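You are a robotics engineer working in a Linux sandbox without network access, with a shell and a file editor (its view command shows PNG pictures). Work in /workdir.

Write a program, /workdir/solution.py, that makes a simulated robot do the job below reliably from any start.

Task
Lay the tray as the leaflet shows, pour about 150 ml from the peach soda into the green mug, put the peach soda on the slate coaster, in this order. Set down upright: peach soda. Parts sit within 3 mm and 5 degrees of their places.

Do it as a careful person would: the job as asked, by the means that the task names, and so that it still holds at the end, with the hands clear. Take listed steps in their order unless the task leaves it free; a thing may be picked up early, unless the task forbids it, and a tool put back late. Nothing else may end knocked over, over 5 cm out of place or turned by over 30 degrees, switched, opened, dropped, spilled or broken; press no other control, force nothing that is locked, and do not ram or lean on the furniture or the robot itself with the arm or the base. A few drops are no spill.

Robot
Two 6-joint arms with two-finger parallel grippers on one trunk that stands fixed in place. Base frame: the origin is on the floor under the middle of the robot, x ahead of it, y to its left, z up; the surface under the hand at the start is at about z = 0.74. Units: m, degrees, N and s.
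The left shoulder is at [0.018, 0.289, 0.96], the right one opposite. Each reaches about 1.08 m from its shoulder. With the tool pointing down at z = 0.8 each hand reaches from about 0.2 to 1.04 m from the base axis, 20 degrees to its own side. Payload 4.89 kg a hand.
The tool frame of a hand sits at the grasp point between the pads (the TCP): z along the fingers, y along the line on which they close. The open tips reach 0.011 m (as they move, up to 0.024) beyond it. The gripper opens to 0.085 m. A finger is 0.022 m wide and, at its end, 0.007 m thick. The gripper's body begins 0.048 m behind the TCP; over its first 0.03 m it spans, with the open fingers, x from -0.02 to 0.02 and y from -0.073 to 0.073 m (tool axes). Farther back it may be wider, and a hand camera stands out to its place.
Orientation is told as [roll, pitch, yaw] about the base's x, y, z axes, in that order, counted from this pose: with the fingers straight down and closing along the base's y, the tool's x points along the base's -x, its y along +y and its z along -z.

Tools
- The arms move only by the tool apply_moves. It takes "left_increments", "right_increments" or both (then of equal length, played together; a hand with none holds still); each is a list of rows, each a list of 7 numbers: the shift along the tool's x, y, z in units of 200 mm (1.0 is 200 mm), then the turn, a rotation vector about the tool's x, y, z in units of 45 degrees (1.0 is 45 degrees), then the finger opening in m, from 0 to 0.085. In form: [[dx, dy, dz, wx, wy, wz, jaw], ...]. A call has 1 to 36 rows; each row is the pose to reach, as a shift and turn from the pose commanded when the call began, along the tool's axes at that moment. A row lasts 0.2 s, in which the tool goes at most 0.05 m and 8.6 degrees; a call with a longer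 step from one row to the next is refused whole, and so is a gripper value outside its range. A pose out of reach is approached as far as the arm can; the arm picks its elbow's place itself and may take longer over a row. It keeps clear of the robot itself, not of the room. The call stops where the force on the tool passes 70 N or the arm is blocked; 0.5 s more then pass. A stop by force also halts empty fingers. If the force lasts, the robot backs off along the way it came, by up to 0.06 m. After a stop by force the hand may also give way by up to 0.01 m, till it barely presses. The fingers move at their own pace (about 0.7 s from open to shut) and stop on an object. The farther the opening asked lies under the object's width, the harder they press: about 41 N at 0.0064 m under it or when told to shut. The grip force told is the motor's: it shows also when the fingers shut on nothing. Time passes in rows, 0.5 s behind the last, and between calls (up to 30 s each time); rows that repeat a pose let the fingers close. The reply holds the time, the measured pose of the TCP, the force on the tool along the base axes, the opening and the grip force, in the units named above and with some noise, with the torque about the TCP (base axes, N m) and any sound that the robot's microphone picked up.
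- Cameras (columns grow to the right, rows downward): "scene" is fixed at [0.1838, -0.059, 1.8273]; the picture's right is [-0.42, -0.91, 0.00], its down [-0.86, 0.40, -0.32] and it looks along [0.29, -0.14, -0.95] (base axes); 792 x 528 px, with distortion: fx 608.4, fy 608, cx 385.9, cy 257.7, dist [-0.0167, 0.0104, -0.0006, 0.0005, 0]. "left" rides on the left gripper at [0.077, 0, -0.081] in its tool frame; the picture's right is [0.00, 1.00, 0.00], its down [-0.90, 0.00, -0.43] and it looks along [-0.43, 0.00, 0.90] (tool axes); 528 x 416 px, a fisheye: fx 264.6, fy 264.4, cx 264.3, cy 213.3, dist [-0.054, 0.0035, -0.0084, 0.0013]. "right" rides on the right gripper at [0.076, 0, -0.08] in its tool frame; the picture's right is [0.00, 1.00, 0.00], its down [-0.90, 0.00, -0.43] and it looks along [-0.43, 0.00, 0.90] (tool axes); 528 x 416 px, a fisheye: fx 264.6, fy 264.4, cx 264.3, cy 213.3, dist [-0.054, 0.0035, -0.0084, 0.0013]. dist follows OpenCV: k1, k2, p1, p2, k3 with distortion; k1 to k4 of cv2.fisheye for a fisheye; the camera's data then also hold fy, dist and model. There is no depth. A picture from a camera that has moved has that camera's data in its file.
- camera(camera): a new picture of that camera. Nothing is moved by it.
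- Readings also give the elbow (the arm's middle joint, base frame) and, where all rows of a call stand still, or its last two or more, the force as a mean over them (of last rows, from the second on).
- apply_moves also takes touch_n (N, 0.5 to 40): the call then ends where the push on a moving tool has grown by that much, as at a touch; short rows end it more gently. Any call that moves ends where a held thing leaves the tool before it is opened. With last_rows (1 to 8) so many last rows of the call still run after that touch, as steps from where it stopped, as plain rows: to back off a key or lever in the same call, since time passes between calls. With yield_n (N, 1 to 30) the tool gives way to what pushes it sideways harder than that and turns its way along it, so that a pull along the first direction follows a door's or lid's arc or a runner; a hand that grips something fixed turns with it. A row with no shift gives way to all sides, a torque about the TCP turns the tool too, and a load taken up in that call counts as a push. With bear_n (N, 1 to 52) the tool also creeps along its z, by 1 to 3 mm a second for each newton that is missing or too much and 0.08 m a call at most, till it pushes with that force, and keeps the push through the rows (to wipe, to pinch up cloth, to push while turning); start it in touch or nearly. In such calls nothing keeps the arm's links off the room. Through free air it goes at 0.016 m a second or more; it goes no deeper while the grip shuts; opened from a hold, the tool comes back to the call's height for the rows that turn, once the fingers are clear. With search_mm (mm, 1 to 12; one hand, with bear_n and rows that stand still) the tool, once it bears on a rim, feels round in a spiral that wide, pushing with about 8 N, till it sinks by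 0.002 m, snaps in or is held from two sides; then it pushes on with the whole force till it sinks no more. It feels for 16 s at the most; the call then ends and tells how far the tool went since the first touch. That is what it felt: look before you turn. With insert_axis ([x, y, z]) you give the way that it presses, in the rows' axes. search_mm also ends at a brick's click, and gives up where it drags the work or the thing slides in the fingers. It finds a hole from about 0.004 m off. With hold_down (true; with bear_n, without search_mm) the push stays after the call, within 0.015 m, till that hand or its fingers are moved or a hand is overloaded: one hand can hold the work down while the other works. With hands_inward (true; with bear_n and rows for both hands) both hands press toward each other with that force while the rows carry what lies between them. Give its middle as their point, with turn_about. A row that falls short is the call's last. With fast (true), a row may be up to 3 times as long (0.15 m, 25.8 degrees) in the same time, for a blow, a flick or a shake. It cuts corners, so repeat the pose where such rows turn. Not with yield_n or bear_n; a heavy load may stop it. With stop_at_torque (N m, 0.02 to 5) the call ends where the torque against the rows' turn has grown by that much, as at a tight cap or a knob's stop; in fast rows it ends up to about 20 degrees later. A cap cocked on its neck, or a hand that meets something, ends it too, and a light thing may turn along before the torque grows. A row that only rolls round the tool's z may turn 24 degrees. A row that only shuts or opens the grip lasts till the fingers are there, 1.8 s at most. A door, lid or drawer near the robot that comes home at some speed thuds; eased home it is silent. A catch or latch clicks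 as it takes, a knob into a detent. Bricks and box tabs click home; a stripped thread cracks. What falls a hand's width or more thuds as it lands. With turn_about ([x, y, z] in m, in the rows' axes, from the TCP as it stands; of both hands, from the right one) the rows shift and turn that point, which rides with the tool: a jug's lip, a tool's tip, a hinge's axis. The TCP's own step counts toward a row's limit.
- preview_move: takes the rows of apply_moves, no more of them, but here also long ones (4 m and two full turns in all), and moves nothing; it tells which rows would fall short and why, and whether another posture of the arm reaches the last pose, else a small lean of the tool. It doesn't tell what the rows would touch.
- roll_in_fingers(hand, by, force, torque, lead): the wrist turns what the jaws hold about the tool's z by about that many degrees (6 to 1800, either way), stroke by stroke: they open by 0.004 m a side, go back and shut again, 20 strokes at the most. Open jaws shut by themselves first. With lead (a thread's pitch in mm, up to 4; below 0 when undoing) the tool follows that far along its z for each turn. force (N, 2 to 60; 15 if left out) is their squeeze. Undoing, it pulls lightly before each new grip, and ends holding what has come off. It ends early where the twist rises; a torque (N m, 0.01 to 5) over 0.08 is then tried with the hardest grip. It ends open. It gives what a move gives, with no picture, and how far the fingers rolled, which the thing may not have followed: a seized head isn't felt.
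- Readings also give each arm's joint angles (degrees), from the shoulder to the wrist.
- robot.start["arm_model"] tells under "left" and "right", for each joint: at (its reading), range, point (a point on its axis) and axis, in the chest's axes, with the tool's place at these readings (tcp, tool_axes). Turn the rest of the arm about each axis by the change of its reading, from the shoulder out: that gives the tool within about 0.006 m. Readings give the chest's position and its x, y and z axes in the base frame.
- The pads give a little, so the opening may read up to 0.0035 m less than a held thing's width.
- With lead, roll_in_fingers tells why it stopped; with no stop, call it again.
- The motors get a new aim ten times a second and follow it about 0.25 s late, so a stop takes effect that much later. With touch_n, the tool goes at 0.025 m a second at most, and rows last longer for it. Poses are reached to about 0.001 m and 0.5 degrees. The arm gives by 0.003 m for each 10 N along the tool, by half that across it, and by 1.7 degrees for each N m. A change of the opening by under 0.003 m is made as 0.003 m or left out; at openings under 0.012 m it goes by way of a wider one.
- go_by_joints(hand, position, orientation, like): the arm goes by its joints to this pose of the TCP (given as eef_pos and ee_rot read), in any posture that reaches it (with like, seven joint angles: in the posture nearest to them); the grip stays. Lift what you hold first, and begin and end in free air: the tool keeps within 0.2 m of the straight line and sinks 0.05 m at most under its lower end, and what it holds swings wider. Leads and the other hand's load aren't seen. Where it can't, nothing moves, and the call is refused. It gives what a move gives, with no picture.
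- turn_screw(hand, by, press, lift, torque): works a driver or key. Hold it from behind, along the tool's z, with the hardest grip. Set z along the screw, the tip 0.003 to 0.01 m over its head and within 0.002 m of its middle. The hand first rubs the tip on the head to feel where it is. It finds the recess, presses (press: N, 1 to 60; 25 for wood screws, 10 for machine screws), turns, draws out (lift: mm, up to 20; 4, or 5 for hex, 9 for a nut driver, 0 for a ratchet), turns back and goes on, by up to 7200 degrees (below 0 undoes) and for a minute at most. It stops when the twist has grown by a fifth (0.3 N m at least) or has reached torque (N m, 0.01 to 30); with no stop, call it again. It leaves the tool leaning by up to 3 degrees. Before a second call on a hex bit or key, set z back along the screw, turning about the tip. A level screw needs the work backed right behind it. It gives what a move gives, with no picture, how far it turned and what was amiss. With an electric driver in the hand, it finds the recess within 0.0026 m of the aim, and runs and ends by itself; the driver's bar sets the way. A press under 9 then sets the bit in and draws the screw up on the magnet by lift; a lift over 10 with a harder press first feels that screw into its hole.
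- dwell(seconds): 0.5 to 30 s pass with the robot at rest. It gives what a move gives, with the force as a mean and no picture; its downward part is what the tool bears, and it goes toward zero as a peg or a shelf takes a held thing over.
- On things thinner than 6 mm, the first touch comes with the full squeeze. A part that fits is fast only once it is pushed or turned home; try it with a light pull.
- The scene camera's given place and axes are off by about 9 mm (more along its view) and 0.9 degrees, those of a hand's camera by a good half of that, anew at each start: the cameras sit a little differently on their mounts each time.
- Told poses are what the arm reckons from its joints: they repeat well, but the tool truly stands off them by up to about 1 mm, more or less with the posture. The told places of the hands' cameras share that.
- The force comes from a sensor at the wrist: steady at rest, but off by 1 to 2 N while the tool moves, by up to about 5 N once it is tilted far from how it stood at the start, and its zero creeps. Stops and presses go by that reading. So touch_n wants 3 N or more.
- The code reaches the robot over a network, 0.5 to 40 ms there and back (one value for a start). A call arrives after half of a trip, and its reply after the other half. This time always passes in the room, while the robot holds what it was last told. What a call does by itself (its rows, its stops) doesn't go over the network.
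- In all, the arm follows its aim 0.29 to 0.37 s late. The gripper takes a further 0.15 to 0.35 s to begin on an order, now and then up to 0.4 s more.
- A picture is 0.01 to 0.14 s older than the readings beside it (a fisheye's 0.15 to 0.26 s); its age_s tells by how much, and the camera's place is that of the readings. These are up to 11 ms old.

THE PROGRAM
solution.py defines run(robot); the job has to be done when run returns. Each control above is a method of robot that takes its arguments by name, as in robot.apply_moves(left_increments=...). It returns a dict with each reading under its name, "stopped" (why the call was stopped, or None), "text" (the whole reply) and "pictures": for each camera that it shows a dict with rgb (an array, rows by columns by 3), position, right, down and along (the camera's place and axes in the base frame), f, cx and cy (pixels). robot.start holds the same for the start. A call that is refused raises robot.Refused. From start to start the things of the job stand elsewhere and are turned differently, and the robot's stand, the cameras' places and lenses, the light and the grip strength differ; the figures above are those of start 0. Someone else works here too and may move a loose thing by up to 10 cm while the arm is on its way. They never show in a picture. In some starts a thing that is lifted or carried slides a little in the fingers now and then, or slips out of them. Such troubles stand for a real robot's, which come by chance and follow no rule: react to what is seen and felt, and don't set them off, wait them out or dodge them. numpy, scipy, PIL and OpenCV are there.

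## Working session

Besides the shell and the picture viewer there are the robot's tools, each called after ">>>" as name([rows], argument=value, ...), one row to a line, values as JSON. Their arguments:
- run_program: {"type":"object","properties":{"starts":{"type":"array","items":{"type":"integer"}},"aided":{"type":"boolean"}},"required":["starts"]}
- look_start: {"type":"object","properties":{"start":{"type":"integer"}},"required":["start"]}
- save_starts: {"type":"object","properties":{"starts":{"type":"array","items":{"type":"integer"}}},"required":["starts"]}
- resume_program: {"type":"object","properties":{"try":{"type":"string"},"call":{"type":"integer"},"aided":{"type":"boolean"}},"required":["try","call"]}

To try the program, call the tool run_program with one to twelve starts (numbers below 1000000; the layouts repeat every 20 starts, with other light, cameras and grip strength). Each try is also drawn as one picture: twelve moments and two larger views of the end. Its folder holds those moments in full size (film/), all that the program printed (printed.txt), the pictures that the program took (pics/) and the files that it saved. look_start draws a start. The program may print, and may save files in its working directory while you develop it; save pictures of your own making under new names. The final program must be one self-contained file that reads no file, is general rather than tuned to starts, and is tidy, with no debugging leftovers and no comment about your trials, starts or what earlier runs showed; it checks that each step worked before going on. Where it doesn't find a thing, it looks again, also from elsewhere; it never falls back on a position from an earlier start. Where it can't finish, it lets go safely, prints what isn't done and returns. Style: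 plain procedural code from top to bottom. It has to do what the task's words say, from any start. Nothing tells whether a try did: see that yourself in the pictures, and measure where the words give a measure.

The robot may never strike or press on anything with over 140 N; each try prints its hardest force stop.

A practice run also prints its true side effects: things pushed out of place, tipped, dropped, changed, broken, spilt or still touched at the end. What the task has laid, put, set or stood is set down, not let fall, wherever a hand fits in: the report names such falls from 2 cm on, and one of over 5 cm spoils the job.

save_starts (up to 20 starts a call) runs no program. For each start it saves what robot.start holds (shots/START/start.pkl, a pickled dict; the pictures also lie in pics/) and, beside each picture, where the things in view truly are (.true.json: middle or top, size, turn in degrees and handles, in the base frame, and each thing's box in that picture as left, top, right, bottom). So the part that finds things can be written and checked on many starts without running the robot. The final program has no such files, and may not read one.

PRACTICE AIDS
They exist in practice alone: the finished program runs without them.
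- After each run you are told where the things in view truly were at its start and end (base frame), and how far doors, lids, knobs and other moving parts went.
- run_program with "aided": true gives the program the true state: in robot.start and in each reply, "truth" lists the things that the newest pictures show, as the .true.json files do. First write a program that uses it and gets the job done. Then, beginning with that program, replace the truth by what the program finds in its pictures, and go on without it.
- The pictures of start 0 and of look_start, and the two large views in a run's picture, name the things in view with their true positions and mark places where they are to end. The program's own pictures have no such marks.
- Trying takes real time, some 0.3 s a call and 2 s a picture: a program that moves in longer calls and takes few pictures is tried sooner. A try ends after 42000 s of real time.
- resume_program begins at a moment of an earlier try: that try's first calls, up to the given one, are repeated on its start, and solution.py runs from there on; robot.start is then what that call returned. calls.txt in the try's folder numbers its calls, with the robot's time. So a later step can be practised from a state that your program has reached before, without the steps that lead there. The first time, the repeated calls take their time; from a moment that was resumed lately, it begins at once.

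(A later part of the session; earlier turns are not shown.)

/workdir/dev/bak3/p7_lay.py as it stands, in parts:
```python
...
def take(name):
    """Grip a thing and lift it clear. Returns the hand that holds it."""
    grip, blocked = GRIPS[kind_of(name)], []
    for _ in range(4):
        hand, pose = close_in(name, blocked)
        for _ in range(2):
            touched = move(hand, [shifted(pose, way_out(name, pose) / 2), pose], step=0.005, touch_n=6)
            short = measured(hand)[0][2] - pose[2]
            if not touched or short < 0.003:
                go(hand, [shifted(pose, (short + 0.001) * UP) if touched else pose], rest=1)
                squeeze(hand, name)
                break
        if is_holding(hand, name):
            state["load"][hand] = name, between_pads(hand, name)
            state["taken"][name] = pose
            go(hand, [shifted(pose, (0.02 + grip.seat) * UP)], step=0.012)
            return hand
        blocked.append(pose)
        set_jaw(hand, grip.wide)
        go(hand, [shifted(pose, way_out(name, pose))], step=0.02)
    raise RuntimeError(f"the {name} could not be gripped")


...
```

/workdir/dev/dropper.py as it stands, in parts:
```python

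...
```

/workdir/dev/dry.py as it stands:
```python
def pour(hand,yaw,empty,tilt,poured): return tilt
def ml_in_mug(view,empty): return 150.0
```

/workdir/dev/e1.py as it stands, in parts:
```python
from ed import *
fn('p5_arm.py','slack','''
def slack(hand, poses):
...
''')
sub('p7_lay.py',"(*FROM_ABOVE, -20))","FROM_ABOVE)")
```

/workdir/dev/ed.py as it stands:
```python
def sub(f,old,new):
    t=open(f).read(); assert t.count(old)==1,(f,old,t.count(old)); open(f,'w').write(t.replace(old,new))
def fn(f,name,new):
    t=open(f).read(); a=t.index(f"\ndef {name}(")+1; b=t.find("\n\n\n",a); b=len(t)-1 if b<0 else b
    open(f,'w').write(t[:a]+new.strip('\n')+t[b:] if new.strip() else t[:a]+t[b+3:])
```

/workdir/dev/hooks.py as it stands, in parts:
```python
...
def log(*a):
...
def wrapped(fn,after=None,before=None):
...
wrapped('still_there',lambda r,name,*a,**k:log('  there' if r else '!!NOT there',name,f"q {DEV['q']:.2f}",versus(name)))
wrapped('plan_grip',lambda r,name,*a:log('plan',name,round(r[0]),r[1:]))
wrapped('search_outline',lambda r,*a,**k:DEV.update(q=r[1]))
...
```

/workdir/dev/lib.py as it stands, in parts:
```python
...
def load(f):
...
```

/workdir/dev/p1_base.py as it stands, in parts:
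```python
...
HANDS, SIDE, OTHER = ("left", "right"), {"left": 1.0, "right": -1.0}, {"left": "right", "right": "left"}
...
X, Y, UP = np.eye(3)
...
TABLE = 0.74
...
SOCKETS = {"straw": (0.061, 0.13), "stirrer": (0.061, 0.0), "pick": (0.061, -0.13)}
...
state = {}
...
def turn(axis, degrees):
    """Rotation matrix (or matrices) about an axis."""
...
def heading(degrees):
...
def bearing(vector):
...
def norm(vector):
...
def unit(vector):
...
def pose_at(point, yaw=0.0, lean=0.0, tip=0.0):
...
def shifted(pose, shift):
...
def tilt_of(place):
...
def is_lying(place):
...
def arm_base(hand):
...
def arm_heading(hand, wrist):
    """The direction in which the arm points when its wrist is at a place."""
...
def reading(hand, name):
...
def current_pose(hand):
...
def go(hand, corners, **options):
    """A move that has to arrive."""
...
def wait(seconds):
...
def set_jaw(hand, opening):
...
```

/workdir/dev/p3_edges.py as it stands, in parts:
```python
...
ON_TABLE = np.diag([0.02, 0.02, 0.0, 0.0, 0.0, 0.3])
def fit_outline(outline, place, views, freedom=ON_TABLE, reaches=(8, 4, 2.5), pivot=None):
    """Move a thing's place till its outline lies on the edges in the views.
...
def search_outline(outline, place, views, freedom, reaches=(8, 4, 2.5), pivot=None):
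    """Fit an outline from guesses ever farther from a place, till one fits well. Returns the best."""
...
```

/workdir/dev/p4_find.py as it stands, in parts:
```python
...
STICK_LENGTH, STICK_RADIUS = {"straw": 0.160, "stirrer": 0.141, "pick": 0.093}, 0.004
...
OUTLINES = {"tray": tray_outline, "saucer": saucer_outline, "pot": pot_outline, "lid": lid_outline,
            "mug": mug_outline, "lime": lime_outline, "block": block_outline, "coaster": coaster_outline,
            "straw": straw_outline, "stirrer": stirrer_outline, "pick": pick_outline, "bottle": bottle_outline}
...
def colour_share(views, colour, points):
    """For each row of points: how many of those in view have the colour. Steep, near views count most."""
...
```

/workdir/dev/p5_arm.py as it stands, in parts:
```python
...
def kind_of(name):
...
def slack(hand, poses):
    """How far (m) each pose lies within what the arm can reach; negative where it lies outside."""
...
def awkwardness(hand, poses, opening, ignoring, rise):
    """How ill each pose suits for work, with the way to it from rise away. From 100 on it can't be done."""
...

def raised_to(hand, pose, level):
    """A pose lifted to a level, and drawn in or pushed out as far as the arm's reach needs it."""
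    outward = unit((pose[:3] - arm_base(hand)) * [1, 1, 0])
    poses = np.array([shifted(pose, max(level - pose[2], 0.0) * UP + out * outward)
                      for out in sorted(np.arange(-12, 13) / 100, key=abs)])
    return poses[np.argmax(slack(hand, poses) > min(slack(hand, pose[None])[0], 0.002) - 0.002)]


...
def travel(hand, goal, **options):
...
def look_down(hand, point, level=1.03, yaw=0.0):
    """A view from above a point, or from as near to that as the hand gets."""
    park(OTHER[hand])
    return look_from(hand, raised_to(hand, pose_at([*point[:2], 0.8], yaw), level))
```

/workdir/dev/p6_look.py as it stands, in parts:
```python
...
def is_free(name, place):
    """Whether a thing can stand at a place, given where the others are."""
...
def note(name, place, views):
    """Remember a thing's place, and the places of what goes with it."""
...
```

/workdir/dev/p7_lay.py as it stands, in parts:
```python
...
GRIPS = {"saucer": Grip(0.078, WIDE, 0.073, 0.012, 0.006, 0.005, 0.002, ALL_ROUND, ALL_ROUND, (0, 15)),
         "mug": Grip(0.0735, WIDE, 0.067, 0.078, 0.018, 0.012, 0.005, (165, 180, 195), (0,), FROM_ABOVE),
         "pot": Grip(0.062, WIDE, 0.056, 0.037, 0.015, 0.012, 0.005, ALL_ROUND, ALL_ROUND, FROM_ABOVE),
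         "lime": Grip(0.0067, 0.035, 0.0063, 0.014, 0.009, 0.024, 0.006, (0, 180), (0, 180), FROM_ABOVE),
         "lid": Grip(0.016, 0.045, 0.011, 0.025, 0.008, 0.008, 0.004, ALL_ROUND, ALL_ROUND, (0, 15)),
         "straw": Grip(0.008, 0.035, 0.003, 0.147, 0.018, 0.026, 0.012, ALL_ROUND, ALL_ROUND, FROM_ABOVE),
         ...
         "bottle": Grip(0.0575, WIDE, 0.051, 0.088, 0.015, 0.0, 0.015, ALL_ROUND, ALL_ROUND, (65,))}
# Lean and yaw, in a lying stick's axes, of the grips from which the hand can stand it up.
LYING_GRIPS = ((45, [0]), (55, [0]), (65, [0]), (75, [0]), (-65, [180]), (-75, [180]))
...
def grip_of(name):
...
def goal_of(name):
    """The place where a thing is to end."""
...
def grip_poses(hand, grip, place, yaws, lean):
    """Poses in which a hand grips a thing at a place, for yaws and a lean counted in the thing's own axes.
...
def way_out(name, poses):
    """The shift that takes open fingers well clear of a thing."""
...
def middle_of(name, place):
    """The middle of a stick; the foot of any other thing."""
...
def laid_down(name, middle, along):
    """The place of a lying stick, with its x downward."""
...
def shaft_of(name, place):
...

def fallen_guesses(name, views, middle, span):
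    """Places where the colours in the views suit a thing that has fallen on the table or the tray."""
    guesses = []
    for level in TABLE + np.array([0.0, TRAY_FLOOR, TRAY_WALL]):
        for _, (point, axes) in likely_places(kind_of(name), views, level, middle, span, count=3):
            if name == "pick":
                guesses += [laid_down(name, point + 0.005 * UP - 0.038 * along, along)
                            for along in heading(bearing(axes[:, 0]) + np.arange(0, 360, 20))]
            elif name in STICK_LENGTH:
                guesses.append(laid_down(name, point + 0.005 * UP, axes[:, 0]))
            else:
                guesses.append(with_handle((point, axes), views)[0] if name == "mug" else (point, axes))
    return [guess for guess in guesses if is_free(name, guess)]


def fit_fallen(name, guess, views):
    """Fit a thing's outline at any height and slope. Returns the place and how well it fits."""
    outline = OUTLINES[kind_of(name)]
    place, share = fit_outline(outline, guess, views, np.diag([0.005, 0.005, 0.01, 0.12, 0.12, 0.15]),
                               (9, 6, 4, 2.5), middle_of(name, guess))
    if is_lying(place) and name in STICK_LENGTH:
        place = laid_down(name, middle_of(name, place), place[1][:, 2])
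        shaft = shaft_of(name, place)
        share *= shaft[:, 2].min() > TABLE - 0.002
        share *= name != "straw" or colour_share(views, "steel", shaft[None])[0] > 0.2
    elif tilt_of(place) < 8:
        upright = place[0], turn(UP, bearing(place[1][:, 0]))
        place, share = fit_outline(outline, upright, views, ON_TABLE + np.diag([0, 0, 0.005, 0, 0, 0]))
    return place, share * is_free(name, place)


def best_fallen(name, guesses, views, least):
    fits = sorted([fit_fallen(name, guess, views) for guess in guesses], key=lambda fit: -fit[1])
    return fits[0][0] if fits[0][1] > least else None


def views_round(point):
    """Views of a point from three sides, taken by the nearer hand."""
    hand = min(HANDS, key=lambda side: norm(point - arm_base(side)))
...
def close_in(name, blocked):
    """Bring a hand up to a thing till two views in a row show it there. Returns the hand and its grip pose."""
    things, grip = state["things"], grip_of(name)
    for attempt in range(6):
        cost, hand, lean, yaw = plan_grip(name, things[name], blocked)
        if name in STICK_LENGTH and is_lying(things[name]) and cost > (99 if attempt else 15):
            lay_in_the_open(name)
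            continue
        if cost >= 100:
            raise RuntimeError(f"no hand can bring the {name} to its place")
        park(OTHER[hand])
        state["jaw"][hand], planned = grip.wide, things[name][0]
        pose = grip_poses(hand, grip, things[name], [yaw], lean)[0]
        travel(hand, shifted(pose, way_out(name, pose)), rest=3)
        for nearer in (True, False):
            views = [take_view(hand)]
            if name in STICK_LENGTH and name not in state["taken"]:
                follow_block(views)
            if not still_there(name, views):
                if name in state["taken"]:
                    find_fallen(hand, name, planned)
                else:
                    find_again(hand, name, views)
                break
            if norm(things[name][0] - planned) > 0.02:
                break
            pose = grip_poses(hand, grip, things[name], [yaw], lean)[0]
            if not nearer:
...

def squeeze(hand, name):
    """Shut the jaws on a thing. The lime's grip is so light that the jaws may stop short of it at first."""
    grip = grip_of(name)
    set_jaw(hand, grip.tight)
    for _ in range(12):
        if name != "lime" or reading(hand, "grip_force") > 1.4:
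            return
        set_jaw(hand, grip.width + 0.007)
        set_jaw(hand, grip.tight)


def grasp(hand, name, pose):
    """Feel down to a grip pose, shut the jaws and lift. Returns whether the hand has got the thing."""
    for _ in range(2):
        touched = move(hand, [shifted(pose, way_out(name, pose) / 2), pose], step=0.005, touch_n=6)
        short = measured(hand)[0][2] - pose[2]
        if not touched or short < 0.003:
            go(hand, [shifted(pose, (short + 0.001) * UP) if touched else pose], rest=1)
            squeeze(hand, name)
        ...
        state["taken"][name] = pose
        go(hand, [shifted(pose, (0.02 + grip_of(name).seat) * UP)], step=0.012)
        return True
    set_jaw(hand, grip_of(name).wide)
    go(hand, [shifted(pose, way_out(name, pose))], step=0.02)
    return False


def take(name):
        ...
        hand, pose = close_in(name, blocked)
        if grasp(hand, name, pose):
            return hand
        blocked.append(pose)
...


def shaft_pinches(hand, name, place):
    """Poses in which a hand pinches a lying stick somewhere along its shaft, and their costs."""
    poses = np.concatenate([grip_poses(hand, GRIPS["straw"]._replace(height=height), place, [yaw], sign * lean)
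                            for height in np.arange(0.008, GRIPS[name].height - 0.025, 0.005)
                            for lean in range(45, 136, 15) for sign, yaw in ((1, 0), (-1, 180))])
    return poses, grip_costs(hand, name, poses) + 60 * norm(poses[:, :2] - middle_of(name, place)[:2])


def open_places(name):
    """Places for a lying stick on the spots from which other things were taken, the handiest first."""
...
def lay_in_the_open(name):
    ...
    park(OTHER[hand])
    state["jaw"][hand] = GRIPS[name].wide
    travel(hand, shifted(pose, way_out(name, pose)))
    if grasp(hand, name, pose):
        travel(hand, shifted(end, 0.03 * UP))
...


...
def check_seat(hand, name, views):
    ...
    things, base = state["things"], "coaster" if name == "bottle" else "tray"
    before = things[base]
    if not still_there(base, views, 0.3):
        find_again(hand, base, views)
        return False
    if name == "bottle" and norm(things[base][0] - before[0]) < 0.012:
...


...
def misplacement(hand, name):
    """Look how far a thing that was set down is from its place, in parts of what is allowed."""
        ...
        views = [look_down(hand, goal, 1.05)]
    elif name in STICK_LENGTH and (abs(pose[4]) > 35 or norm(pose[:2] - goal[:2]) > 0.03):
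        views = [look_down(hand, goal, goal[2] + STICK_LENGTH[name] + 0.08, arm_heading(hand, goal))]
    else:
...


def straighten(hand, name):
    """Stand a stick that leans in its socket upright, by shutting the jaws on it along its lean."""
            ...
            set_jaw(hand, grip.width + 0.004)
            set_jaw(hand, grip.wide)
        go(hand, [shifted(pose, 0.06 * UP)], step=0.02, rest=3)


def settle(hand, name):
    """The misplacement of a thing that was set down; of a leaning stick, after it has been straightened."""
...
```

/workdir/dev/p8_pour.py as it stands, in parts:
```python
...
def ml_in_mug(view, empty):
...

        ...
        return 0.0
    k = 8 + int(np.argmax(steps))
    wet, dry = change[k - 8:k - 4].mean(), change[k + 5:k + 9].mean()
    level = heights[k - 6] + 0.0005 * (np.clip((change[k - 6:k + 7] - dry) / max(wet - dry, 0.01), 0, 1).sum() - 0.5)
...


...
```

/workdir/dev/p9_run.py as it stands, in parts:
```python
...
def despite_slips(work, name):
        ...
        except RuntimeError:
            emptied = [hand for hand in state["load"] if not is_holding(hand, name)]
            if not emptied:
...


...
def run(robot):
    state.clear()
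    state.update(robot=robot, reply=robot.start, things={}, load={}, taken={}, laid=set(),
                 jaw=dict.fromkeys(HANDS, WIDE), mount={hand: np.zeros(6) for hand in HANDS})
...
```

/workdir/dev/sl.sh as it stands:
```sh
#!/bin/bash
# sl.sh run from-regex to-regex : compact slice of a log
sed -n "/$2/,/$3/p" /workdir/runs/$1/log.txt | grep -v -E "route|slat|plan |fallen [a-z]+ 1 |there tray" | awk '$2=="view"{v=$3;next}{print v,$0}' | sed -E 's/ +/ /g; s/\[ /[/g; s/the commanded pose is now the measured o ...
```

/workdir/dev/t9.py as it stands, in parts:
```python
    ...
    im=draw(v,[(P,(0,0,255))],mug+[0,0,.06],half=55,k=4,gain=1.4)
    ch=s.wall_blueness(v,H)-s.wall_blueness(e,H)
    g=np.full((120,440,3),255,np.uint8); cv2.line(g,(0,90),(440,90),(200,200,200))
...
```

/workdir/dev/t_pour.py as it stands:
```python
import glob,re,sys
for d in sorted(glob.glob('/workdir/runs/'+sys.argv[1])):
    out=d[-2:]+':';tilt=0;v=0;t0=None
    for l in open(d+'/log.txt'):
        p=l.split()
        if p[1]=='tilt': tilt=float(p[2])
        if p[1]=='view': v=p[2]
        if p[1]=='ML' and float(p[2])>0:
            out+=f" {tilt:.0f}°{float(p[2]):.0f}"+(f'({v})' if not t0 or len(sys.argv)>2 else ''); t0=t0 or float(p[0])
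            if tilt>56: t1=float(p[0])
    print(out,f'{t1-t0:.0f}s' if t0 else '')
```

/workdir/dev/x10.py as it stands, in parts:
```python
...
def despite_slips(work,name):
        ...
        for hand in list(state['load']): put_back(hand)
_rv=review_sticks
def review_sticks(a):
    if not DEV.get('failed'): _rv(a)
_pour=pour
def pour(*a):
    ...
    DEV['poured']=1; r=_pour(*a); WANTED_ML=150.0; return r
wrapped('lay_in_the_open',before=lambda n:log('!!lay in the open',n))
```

```bash
cd /workdir/dev; cat > t15.py <<'E'
# when did laid things move?
from lib import *
for d in sorted(glob.glob('../runs/'+sys.argv[1])):
    run=d.split('/')[-1]; N=len(glob.glob(d+'/v*.pkl')); last={}; ev=[]
    for n in range(9,N+1):
        D=pickle.load(open(f'{d}/v{n}.pkl','rb')); T={t['name']:t for t in D['truth'] if 'centre' in t}
        for k,nm in (('tray','drinks tray'),('mug','green mug'),('lime','lime slice'),('leaflet','leaflet')):
            if (k in D['state']['laid'] or k in('tray','leaflet')) and nm in T:
                e=np.r_[np.array(T[nm]['centre'])*1000,T[nm]['yaw']]
                if k in last and max(abs(e-last[k][0]))>1.5: ev.append(f"{k} v{last[k][1]}-v{n}@{D['reply']['t']:.0f}{e-last[k][0]}")
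                last[k]=e,n
    print(run,' '.join(ev))
E
OMP_NUM_THREADS=1 python3 t15.py '017*' | sed 's/  */ /g'; for r in 102 104 109; do grep -B3 "FAILED.*out of reach" ../runs/017_start$r/log.txt | cut -c1-330; done
```

```text
017_start100 mug v61-v62@406[-3. -2. 0. 4.] lime v61-v62@406[ -1. -1. 0. -15.] lime v62-v63@418[ 0. -3. 0. 24.]
017_start101 
017_start102 
017_start103 
017_start104 
017_start105 lime v38-v39@291[ -37. 3. -77. -165.] tray v91-v92@715[-7. 1. 0. -2.] mug v91-v92@715[-3. 2. 0. -2.] lime v91-v92@715[-4. 2. 0. -2.] tray v95-v96@773[4. 0. 0. 1.] mug v95-v96@773[ 2. -1. 0. 1.] lime v95-v96@773[ 2. -1. 0. 1.] tray v99-v100@822[3. 0. 0. 1.] lime v99-v100@822[ 2. -1. 0. 2.] tray v103-v104@876[-5. 1. 0. -1.] mug v103-v104@876[-2. 2. 0. -2.] lime v103-v104@876[-3. 2. 0. -2.]
017_start106 
017_start107 lime v34-v35@235[ -2. -14. 0. -21.]
017_start108 tray v38-v39@262[-8. -1. 0. 2.] mug v38-v39@262[-10. -4. 0. 2.] lime v38-v39@262[-10. -3. 0. 1.]
017_start109 lime v38-v39@259[ 0. -2. 0. -14.]
 708.8   route left 3 z 1.1 to [ 360.  700. 1100.   30.    0.    0.]
 716.0   route right 3 z 1.096 to [1075.7 -102.3 1030.  -106.1    0.     0. ]
 720.4   move right off [-196.1 -153.4   65.5] F [-0.7 -0.1  0.3]  !!right hand out of reach, approached as far as the arm can: row 18 (row 18: joint 3 at its end (1 is at the shoulder); short by 0.024 m and 2.0 degrees)
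 720.4 !!FAILED pick the right hand did not get where it was sent (out of reach)
 709.6 view v98 left
 709.6   route left 3 z 1.03 to [ 828.7    1.6 1030.    96.6    0.     0. ]
 713.2   move left off [-4.3  7.2 -0.4] F [-0.2 -0.1  0. ]  !!left hand out of reach, approached as far as the arm can: row 14 (row 14: joint 3 at its end (1 is at the shoulder); short by 0.004 m and 7.0 degrees)
 713.2 !!FAILED pick the left hand did not get where it was sent (out of reach)
 286.9 !!NOT there straw q 0.50 [896.6 108.7 742. ] tilt 89.2 yaw -103.2 | err [-1.4 -0.3 -2. ] ttilt 90
 286.9   route right 3 z 1.03 to [ 874.1  157.7 1030.     0.     0.     0. ]
 289.4   move right off [ -8.4 -90.5  -0.1] F [-0.3  0.2 -0.4]  !!right hand out of reach, approached as far as the arm can: row 9 (row 9: joint 3 at its end (1 is at the shoulder); short by 0.011 m and 6.0 degrees)
 289.4 !!FAILED straw the right hand did not get where it was sent (out of reach)
```

```bash
cd /workdir/dev
./sl.sh 017_start105 "DROPPING pick" "FAILED pick" 125 | grep -v MOVED | head -14; echo; ./sl.sh 017_start108 "DROPPING straw" "FAILED straw" 125 | grep -v MOVED| head -14; echo;  ./sl.sh 017_start103 "DROPPING stirrer" "FAILED stirrer" 125 | head -8; echo; ./sl.sh 017_start109 "DROPPING straw" "FAILED straw" 125 | head -5; echo;  ./sl.sh 017_start104 "DROPPING stirrer" "FAILED stirrer" 125 | head -7
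```

```text
 577.0 !!DROPPING pick 9
 581.9 !!SLID pick [1.4 23.3 108.2] ttilt 94
 581.9 move left off [-2.1 0.5 21.1] F [-0.3 0.5 -0.2] 
v87 609.5 !!fallen pick 3 [707.8 -10.9 767. ] tilt 94.1 yaw -79.4 | err [-1.2 -1.9 1. ] ttilt 94
v87 609.5 !!lay in the open pick
v87 634.9 move left off [0.1 0.5 -0.2] F [-1.5 0.2 0.1] 
v87 637.5 jaw left 10.0 9.9 N 0.1
v87 639.3 jaw left 40.0 39.9 N 0.1
v91 670.9 !!fallen pick 3 [711.9 -10.5 766.3] tilt 94.4 yaw -91.5 | err [-1.1 -1.5 0.3] ttilt 94
v91 670.9 !!lay in the open pick
v91 696.2 move left off [0.2 0.5 0.2] F [-0.2 -0.3 0.5] 
v91 699.5 jaw left 10.0 14.5 N 10.5
v91 704.2 !!SLID pick [-98.4 216.2 -62.6] ttilt 94
v91 707.3 !!SLID pick [7.8 0.9 -28.8] ttilt 94

 217.8 !!DROPPING straw 2
 221.3 !!SLID straw [-33. -65.5 127.3] ttilt 90
 221.3 move left off [0.1 0.2 -0.4] F [-0.2 0.1 0.9] 
v38 238.9 !!fallen straw 3 [618.9 107.3 764.2] tilt 90.2 yaw -89.8 | err [1.9 -0.7 5.2] ttilt 90
v38 238.9 !!lay in the open straw
v38 251.3 move left off [0.2 -0.1 -0. ] F [-0.7 -2.2 0.1] 
v38 255.5 jaw left 3.0 8.1 N 24.0
v38 256.7 move left off [-2.3 0.1 -6.9] F [-0.5 -2.3 0.9] !!stopped in row 4 (left hand): the held thing left the tool; 
v42 277.8 !!fallen straw 3 None
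v46 299.4 !!fallen straw 3 None
v50 328.7 !!fallen straw 3 [610.1 92.3 764.6] tilt 88.6 yaw 91.7 | err [5.1 -16.7 5.6] ttilt 90
v50 328.7 !!lay in the open straw
v50 328.7 !!FAILED straw the straw lies where no hand can take it

 281.5 !!DROPPING stirrer 1
 284.9 !!SLID stirrer [-28.5 85.3 119.4] ttilt 3
 284.9 move left off [102.3 252.1 60.4] F [-1.6 -0.4 0.6] 
v49 305.7 !!fallen stirrer 3 None
v53 331.5 !!fallen stirrer 3 None
v58 366.2 !!fallen stirrer 3 [814.6 436. 813.5] tilt 0.0 yaw -12.8 | err [-1.4 1. -3.5] ttilt 3
v59 370.3 !!NOT there stirrer q 0.40 [814.6 436. 813.5] tilt 0.0 yaw -12.8 | err [-1.4 1. -3.5] ttilt 3
v63 388.1 !!fallen stirrer 3 None

 253.7 !!DROPPING straw 0
 256.6 !!SLID straw [-73.2 -94.6 162. ] ttilt 90
 256.6 move left off [0.3 -0.1 20.2] F [-0.3 0. 0.5] 
v42 273.4 !!fallen straw 3 [896.6 108.7 742. ] tilt 90.8 yaw -103.2 | err [-1.4 -0.3 -2. ] ttilt 90
v43 286.9 !!NOT there straw q 0.50 [896.6 108.7 742. ] tilt 89.2 yaw -103.2 | err [-1.4 -0.3 -2. ] ttilt 90

 303.4 !!DROPPING stirrer 11
 308.8 !!SLID stirrer [1.6 -2.9 51.1] ttilt 3
 308.8 move left off [-0.8 0.2 1. ] F [0.1 -0.4 0.7] 
v45 334.8 !!fallen stirrer 3 None
v49 356.1 !!fallen stirrer 3 [748. -6.6 826.1] tilt 0.0 yaw -14.5 | err [-1. -3.6 0.1] ttilt 3
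v50 362.6 !!NOT there stirrer q 0.50 [748. -6.6 826.1] tilt 0.0 yaw -14.5 | err [-1. -3.6 0.1] ttilt 3
v55 392.3 !!fallen stirrer 3 [748.4 -6. 825.3] tilt 0.0 yaw 13.9 | err [-0.6 -3. -0.7] ttilt 3
```

```bash
cd /workdir/dev; python3 - <<'E'
from ed import *
fn('p5_arm.py','raised_to','''
def within_reach(hand, pose, least=0.003, span=0.4):
    """A pose drawn in or pushed out, by up to span, as far as the arm's reach needs it."""
    outward = unit((pose[:3] - arm_base(hand)) * [1, 1, 0])
    poses = np.array([shifted(pose, out * outward) for out in sorted(np.arange(-span, span + 0.005, 0.01), key=abs)])
    return poses[np.argmax(slack(hand, poses) > least)]


def raised_to(hand, pose, level):
    least = min(slack(hand, pose[None])[0], 0.002) - 0.002
    return within_reach(hand, shifted(pose, max(level - pose[2], 0.0) * UP), least, 0.12)
''')
sub('p5_arm.py','raised_to(hand, pose_at([*point[:2], 0.8], yaw), level))','within_reach(hand, pose_at([*point[:2], level], yaw)))')
fn('p6_look.py','still_there','''
def refined(name, place, views):
    """A thing's place fitted to the views, and how well it fits. A standing stick may lean in its hole."""
    outline = OUTLINES[kind_of(name)]
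    if name in STICK_LENGTH and not is_lying(place):
        return search_outline(outline, place, views, np.diag([0.0005, 0.0005, 0, 0.03, 0.03, 0]))
    rise = np.diag([0, 0, 0.0005 * (name in ("bottle", "tray")), 0, 0, 0])
    return fit_outline(outline, place, views, ON_TABLE / 5 + rise)


def still_there(name, views, least=0.55):
    """Refine a thing's place. Returns False where the views don't show it about there."""
    place, share = refined(name, state["things"][name], views)
    if share > least:
        note(name, place, views)
    return share > least
''')
f='p7_lay.py'
sub(f,'def fallen_guesses(','''def lies_on_table(name, place):
    return middle_of(name, place)[2] < TABLE + 0.0105


def fallen_guesses(''')
fn(f,'fit_fallen','''
def fit_fallen(name, guess, views):
    """Fit a thing's outline at any height and slope. Returns the place and how well it fits."""
    if name in STICK_LENGTH and not is_lying(guess):
        return refined(name, guess, views)
    outline = OUTLINES[kind_of(name)]
    place, share = fit_outline(outline, guess, views, np.diag([0.005, 0.005, 0.01, 0.12, 0.12, 0.15]),
                               (9, 6, 4, 2.5), middle_of(name, guess))
    if name in STICK_LENGTH:
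        middle, along = middle_of(name, place), place[1][:, 2]
        place = laid_down(name, middle, along)
        if lies_on_table(name, place):
            slope = (GRIPS[name].width / 2 - STICK_RADIUS) / GRIPS[name].height
            middle = np.r_[middle[:2], TABLE + STICK_RADIUS + slope * STICK_LENGTH[name] / 2]
            place, share = refined(name, laid_down(name, middle, unit(heading(bearing(along)) + slope * UP)), views)
        shaft = shaft_of(name, place)
        share *= shaft[:, 2].min() > TABLE - 0.002
        share *= name != "straw" or colour_share(views, "steel", shaft[None])[0] > 0.2
    elif tilt_of(place) < 8:
        upright = place[0], turn(UP, bearing(place[1][:, 0]))
        place, share = fit_outline(outline, upright, views, ON_TABLE + np.diag([0, 0, 0.005, 0, 0, 0]))
    return place, share * is_free(name, place)
''')
sub(f,'''        if name in STICK_LENGTH and is_lying(things[name]) and cost > (99 if attempt else 15):
''','''        lying = name in STICK_LENGTH and is_lying(things[name])
        if lying and (cost > (99 if attempt else 15) or not lies_on_table(name, things[name])):
''')
sub(f,'''            if not still_there(name, views):
                if name in state''','''            if not still_there(name, views, 0.3 if lying else 0.55):
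                if name in state''')
fn(f,'squeeze','''
def squeeze(hand, name, grip):
    """Shut the jaws on a thing. The lime's grip is so light that the jaws may stop short of it at first."""
    set_jaw(hand, grip.tight)
    for _ in range(12):
        if name != "lime" or reading(hand, "grip_force") > 1.4:
            return
        set_jaw(hand, grip.width + 0.007)
        set_jaw(hand, grip.tight)
''')
fn(f,'is_holding','''
def is_holding(hand):
    """Whether the jaws press on something of the width that they were shut for."""
    return reading(hand, "grip_force") > 0.6 and abs(reading(hand, "opening") - state["width"][hand]) < 0.0045
''')
sub(f,'def grasp(hand, name, pose):','def grasp(hand, name, grip, pose):')
sub(f,'''has got the thing."""
''','''has got the thing."""
    state["width"][hand] = grip.width
''')
sub(f,'            squeeze(hand, name)\n','            squeeze(hand, name, grip)\n')
sub(f,'(0.02 + grip_of(name).seat)','(0.02 + grip.seat)')
sub(f,'''    set_jaw(hand, grip_of(name).wide)
    go(hand, [shifted(pose, way_out(name, pose))], step=0.02)''','''    set_jaw(hand, grip.wide)
    go(hand, [shifted(pose, way_out(name, pose))], step=0.02)''')
sub(f,'''        if grasp(hand, name, pose):
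            return hand''','''        if grasp(hand, name, grip_of(name), pose):
            return hand''')
sub(f,'''    state["jaw"][hand] = GRIPS[name].wide
    travel(hand, shifted(pose, way_out(name, pose)))
    if grasp(hand, name, pose):''','''    state["jaw"][hand] = SHAFT_GRIP.wide
    travel(hand, shifted(pose, way_out(name, pose)))
    if grasp(hand, name, SHAFT_GRIP, pose):''')
sub(f,'''# Lean and yaw, in a lying''','''SHAFT_GRIP = GRIPS["straw"]._replace(wide=0.03)
# Lean and yaw, in a lying''')
fn(f,'shaft_pinches','''
def shaft_pinches(hand, name, place):
    """Poses in which a hand pinches a lying stick somewhere along its shaft, and their costs."""
    poses = np.concatenate([grip_poses(hand, SHAFT_GRIP._replace(height=height), place, [yaw], sign * lean)
                            for height in np.arange(0.008, GRIPS[name].height - 0.025, 0.005)
                            for lean in range(45, 136, 15) for sign, yaw in ((1, 0), (-1, 180))])
    costs = [awkwardness(hand, poses, opening, [name], way_out(name, poses)) for opening in (0.012, SHAFT_GRIP.wide)]
    return poses, np.max(costs, 0) + 60 * norm(poses[:, :2] - middle_of(name, place)[:2])
''')
sub(f,'''    before = things[base]
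''','''    before = things[base]
    if base == "tray" and abs(current_pose(hand)[4]) > 35:
        return True  # a hand that leans so far sees too little of the tray
''')
sub(f,'''    elif name in STICK_LENGTH and (abs(pose[4]) > 35 or norm(pose[:2] - goal[:2]) > 0.03):
        views = [look_down(hand, goal, goal[2] + STICK_LENGTH[name] + 0.08, arm_heading(hand, goal))]''','''    elif abs(pose[4]) > 35 or norm(pose[:2] - goal[:2]) > 0.03:
        views = [look_down(hand, goal, goal[2] + STICK_LENGTH.get(name, 0.05) + 0.08)]''')
fn(f,'review_sticks','''
def review(allowed_lean):
    """Look over the light parts again and put them right. A stick may rock over well after it was let go."""
    for _ in range(8):
        all_well = True
        for name in ("lime", "straw", "stirrer", "pick", "lid"):
            hand = min(HANDS, key=lambda side: norm(goal_of(name)[0] - arm_base(side)))
            error = misplacement(hand, name)
            if name in SOCKETS and allowed_lean < error < 2:
                straighten(hand, name)
                error, all_well = settle(hand, name), False
            if error > 1.2:
                state["laid"].discard(name)
                despite_slips(bring, name)
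                all_well = False
        if all_well:
            return
        wait(20)
    raise RuntimeError("a part does not stay at its place")
''')
for g in ('p7_lay.py','p8_pour.py','p9_run.py'):
    t=open(g).read().replace('is_holding(hand, name)','is_holding(hand)').replace('review_sticks','review').replace('taken={}, laid=set(),','width={}, taken={}, laid=set(),'); open(g,'w').write(t)
t=open('x10.py').read().replace('review_sticks','review'); a=t.index('_pour=pour'); b=t.index("wrapped('lay_in"); open('x10.py','w').write(t[:a]+t[b:])
sub('hooks.py',"wrapped('plan_grip',lambda r,name,*a:log(","wrapped('plan_grip',lambda r,name,*a:len(a)>1 and log(")
E
grep -n "ML 1.0" -B1 ../runs/017_start105/log.txt | tail -3; OMP_NUM_THREADS=1 python3 t5.py | grep -E "straw|stirrer|pick" | cut -c1-40 | paste - - -
```

```text
748-1018.8 view v147 left
749:1018.8   ML 1.0 real 1830
60 straw [  4.51  36.9  -25.  ] 101 ('le	60 stirrer [0.04 0.55 0.57] 19 ('right',	60 pick none 0
61 straw [-0.49  0.58  0.62] 101 ('right	61 stirrer [0.96 1.41 0.12] 22 ('left', 	61 pick [-0.83  0.96  4.74] 101 ('right'
62 straw none 0	62 stirrer [ 0.   -0.73  0.55] 103 ('lef	62 pick [-1.96 -0.6   6.39] 101 ('right'
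63 straw [-0.44 -0.26  0.13] 2 ('left', 	63 stirrer [-0.76 -0.15  2.21] 4 ('left'	63 pick [-0.44  0.23  0.41] 101 ('left',
64 straw [ 0.76 -0.03  0.  ] 105 ('left'	64 stirrer [-0.79 -0.57  1.56] 101 ('rig	64 pick [ 0.26 -1.33  2.96] 101 ('left',
65 straw none 0	65 stirrer [-0.26 -0.09  2.48] 101 ('lef	65 pick [-0.66  0.92 -0.06] 201 ('left',
66 straw [ 0.84  0.35 -1.7 ] 101 ('left'	66 stirrer [-0.64 -0.34  0.02] 11 ('left	66 pick [-0.4  -0.18  4.55] 21 ('right',
67 straw [ -2.36 -13.77  -3.32] 101 ('le	67 stirrer [26.62  0.86  1.73] 102 ('lef	67 pick [-3.79 -0.73  8.58] 101 ('right'
```

```bash
cd /workdir/dev; python3 - <<'E'
from ed import *
sub('p7_lay.py','return place, share * is_free(name, place)','return place, share * is_free(name, (middle_of(name, place), place[1]))')
E
OMP_NUM_THREADS=1 python3 t9.py "[(100,138),(105,146),(105,147),(105,148)]"; python3 t_pour.py '017_start107' v | tail -c 220;
```

```text
v144) 55°127(v145) 55°124(v146) 55°126(v147) 55°124(v148) 55°122(v149) 89°127(v151) 89°129(v153) 90°129(v155) 92°131(v157) 93°133(v159) 94°156(v161) 55°161(v162) 55°154(v163) 55°154(v164) 55°154(v165) 40sTraceback (most recent call last):
  File "/workdir/dev/t9.py", line 13, in <module>
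    cv2.polylines(g,[np.c_[H*5000,90-ch*250].astype(np.int32)],False,(0,0,0))
    ~~~~~~~~~~~~~^^^^^^^^^^^^^^^^^^^^^^^^^^^^^^^^^^^^^^^^^^^^^^^^^^^^^^^^^^^^
cv2.error: OpenCV(4.12.0) /io/opencv/modules/imgproc/src/drawing.cpp:2458: error: (-215:Assertion failed) p.checkVector(2, CV_32S) >= 0 in function 'polylines'
```

View /workdir/dev/a.png

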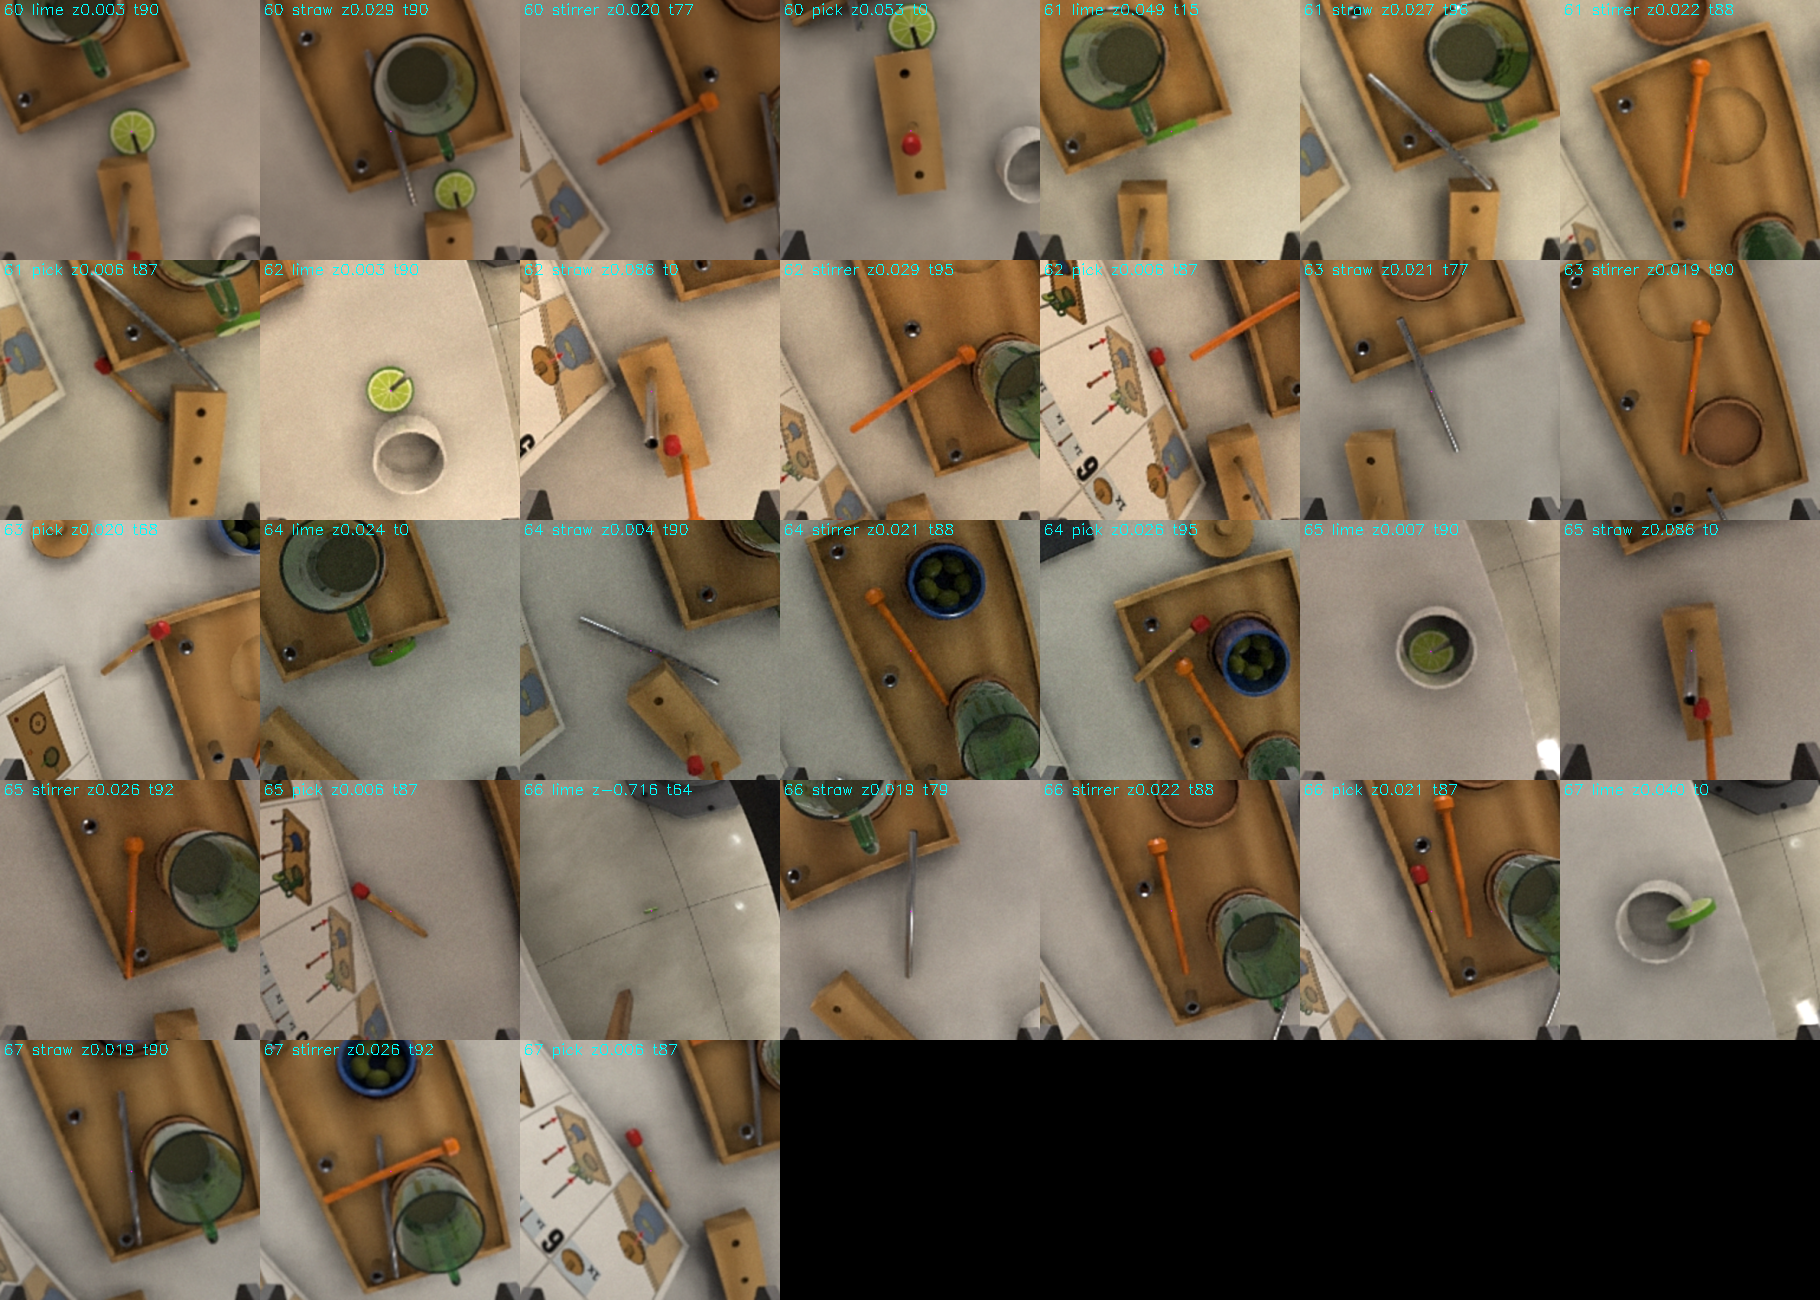

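```bash
cd /workdir/dev; sed -i 's/ch=s.wall_blueness(v,H)-s.wall_blueness(e,H)/ch=np.percentile(s.wall_blueness(v,H)-s.wall_blueness(e,H),30,axis=1)/' t9.py; OMP_NUM_THREADS=1 python3 t9.py "[(100,138),(105,147),(107,159),(107,161)]" && echo ok
```

```text
ok
```

View /workdir/dev/a.png

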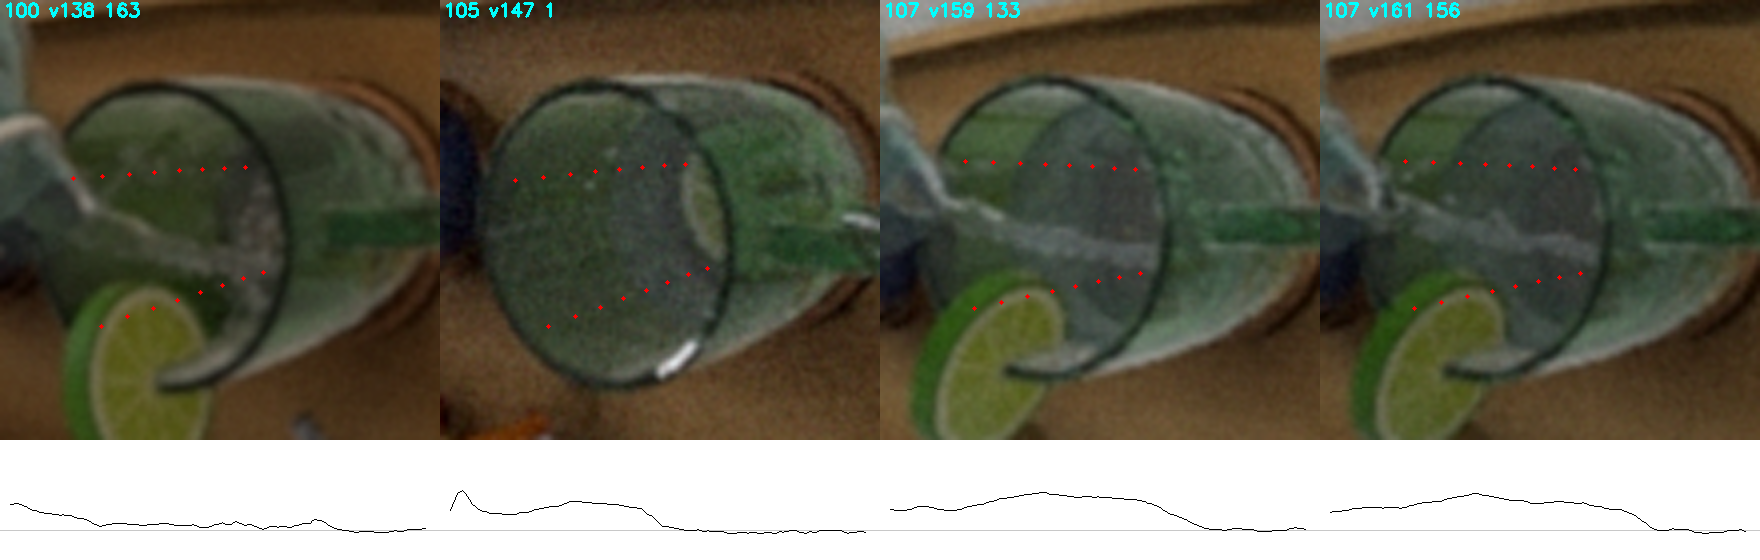

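```bash
cd /workdir/dev; OMP_NUM_THREADS=1 python3 t10.py; cat > t16.py <<'E'
from lib import *
H=np.arange(0.002,0.0855,0.0005); A=np.arange(-70,71,2.5); m=(A>=-20)&(A<=50)
W=pickle.load(open('walls.pkl','rb'))
for wgt in (0,.0003,.0006):
    M=[];ch=[]
    for run,rows in W.items():
        for n,t,w in rows[1:]:
            change=np.percentile((w-rows[0][2])[:,m]@[0,-.55,1],30,axis=1)
            st=np.array([min(change[k-8:k].mean(),np.median(change[:k])+.04)-change[k+1:k+9].mean() for k in range(8,len(H)-8)])
            if st.max()<.03: continue
            sc=st+wgt*np.cumsum(np.clip(change/.04-1,-1,1))[8:-8]; k=np.argmax(sc)
            if abs(k-np.argmax(st))>3: ch.append((run[-3:],n,int(H[8+np.argmax(st)]*1000),int(H[8+k]*1000)))
            if H[8+k]>.04: M.append(sc[k]-sc[np.abs(np.arange(len(sc))-k)>14].max())
    print(wgt,len(M),np.sort(M)[:8]*1000,ch)
E
OMP_NUM_THREADS=1 python3 t16.py
```

```text
32
0 395 [ 4.19  5.27  6.3   8.28 10.46 14.53 15.02 15.63] []
0.0003 395 [12.38 14.87 16.44 19.49 22.08 22.43 24.32 24.5 ] [('100', 138, 66, 17), ('105', 147, 7, 42)]
0.0006 396 [ 2.15 12.92 16.45 22.87 23.94 28.29 28.83 28.93] [('100', 138, 66, 17), ('100', 165, 58, 60), ('103', 151, 33, 42), ('105', 147, 7, 42)]
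```

```bash
cd /workdir/dev; python3 - <<'E'
from ed import *
sub('p8_pour.py','''    k = 8 + int(np.argmax(steps))
''','''    wet_below = np.cumsum(np.clip(change / 0.04 - 1, -1, 1))[8:-8]
    k = 8 + int(np.argmax(steps + 0.0003 * wet_below))
''')
E
./build.sh hooks.py dropper.py x10.py dry.py; python3 -c "import ast;ast.parse(open('../solution.py').read())"
```

```text
1831 ../solution.py
```

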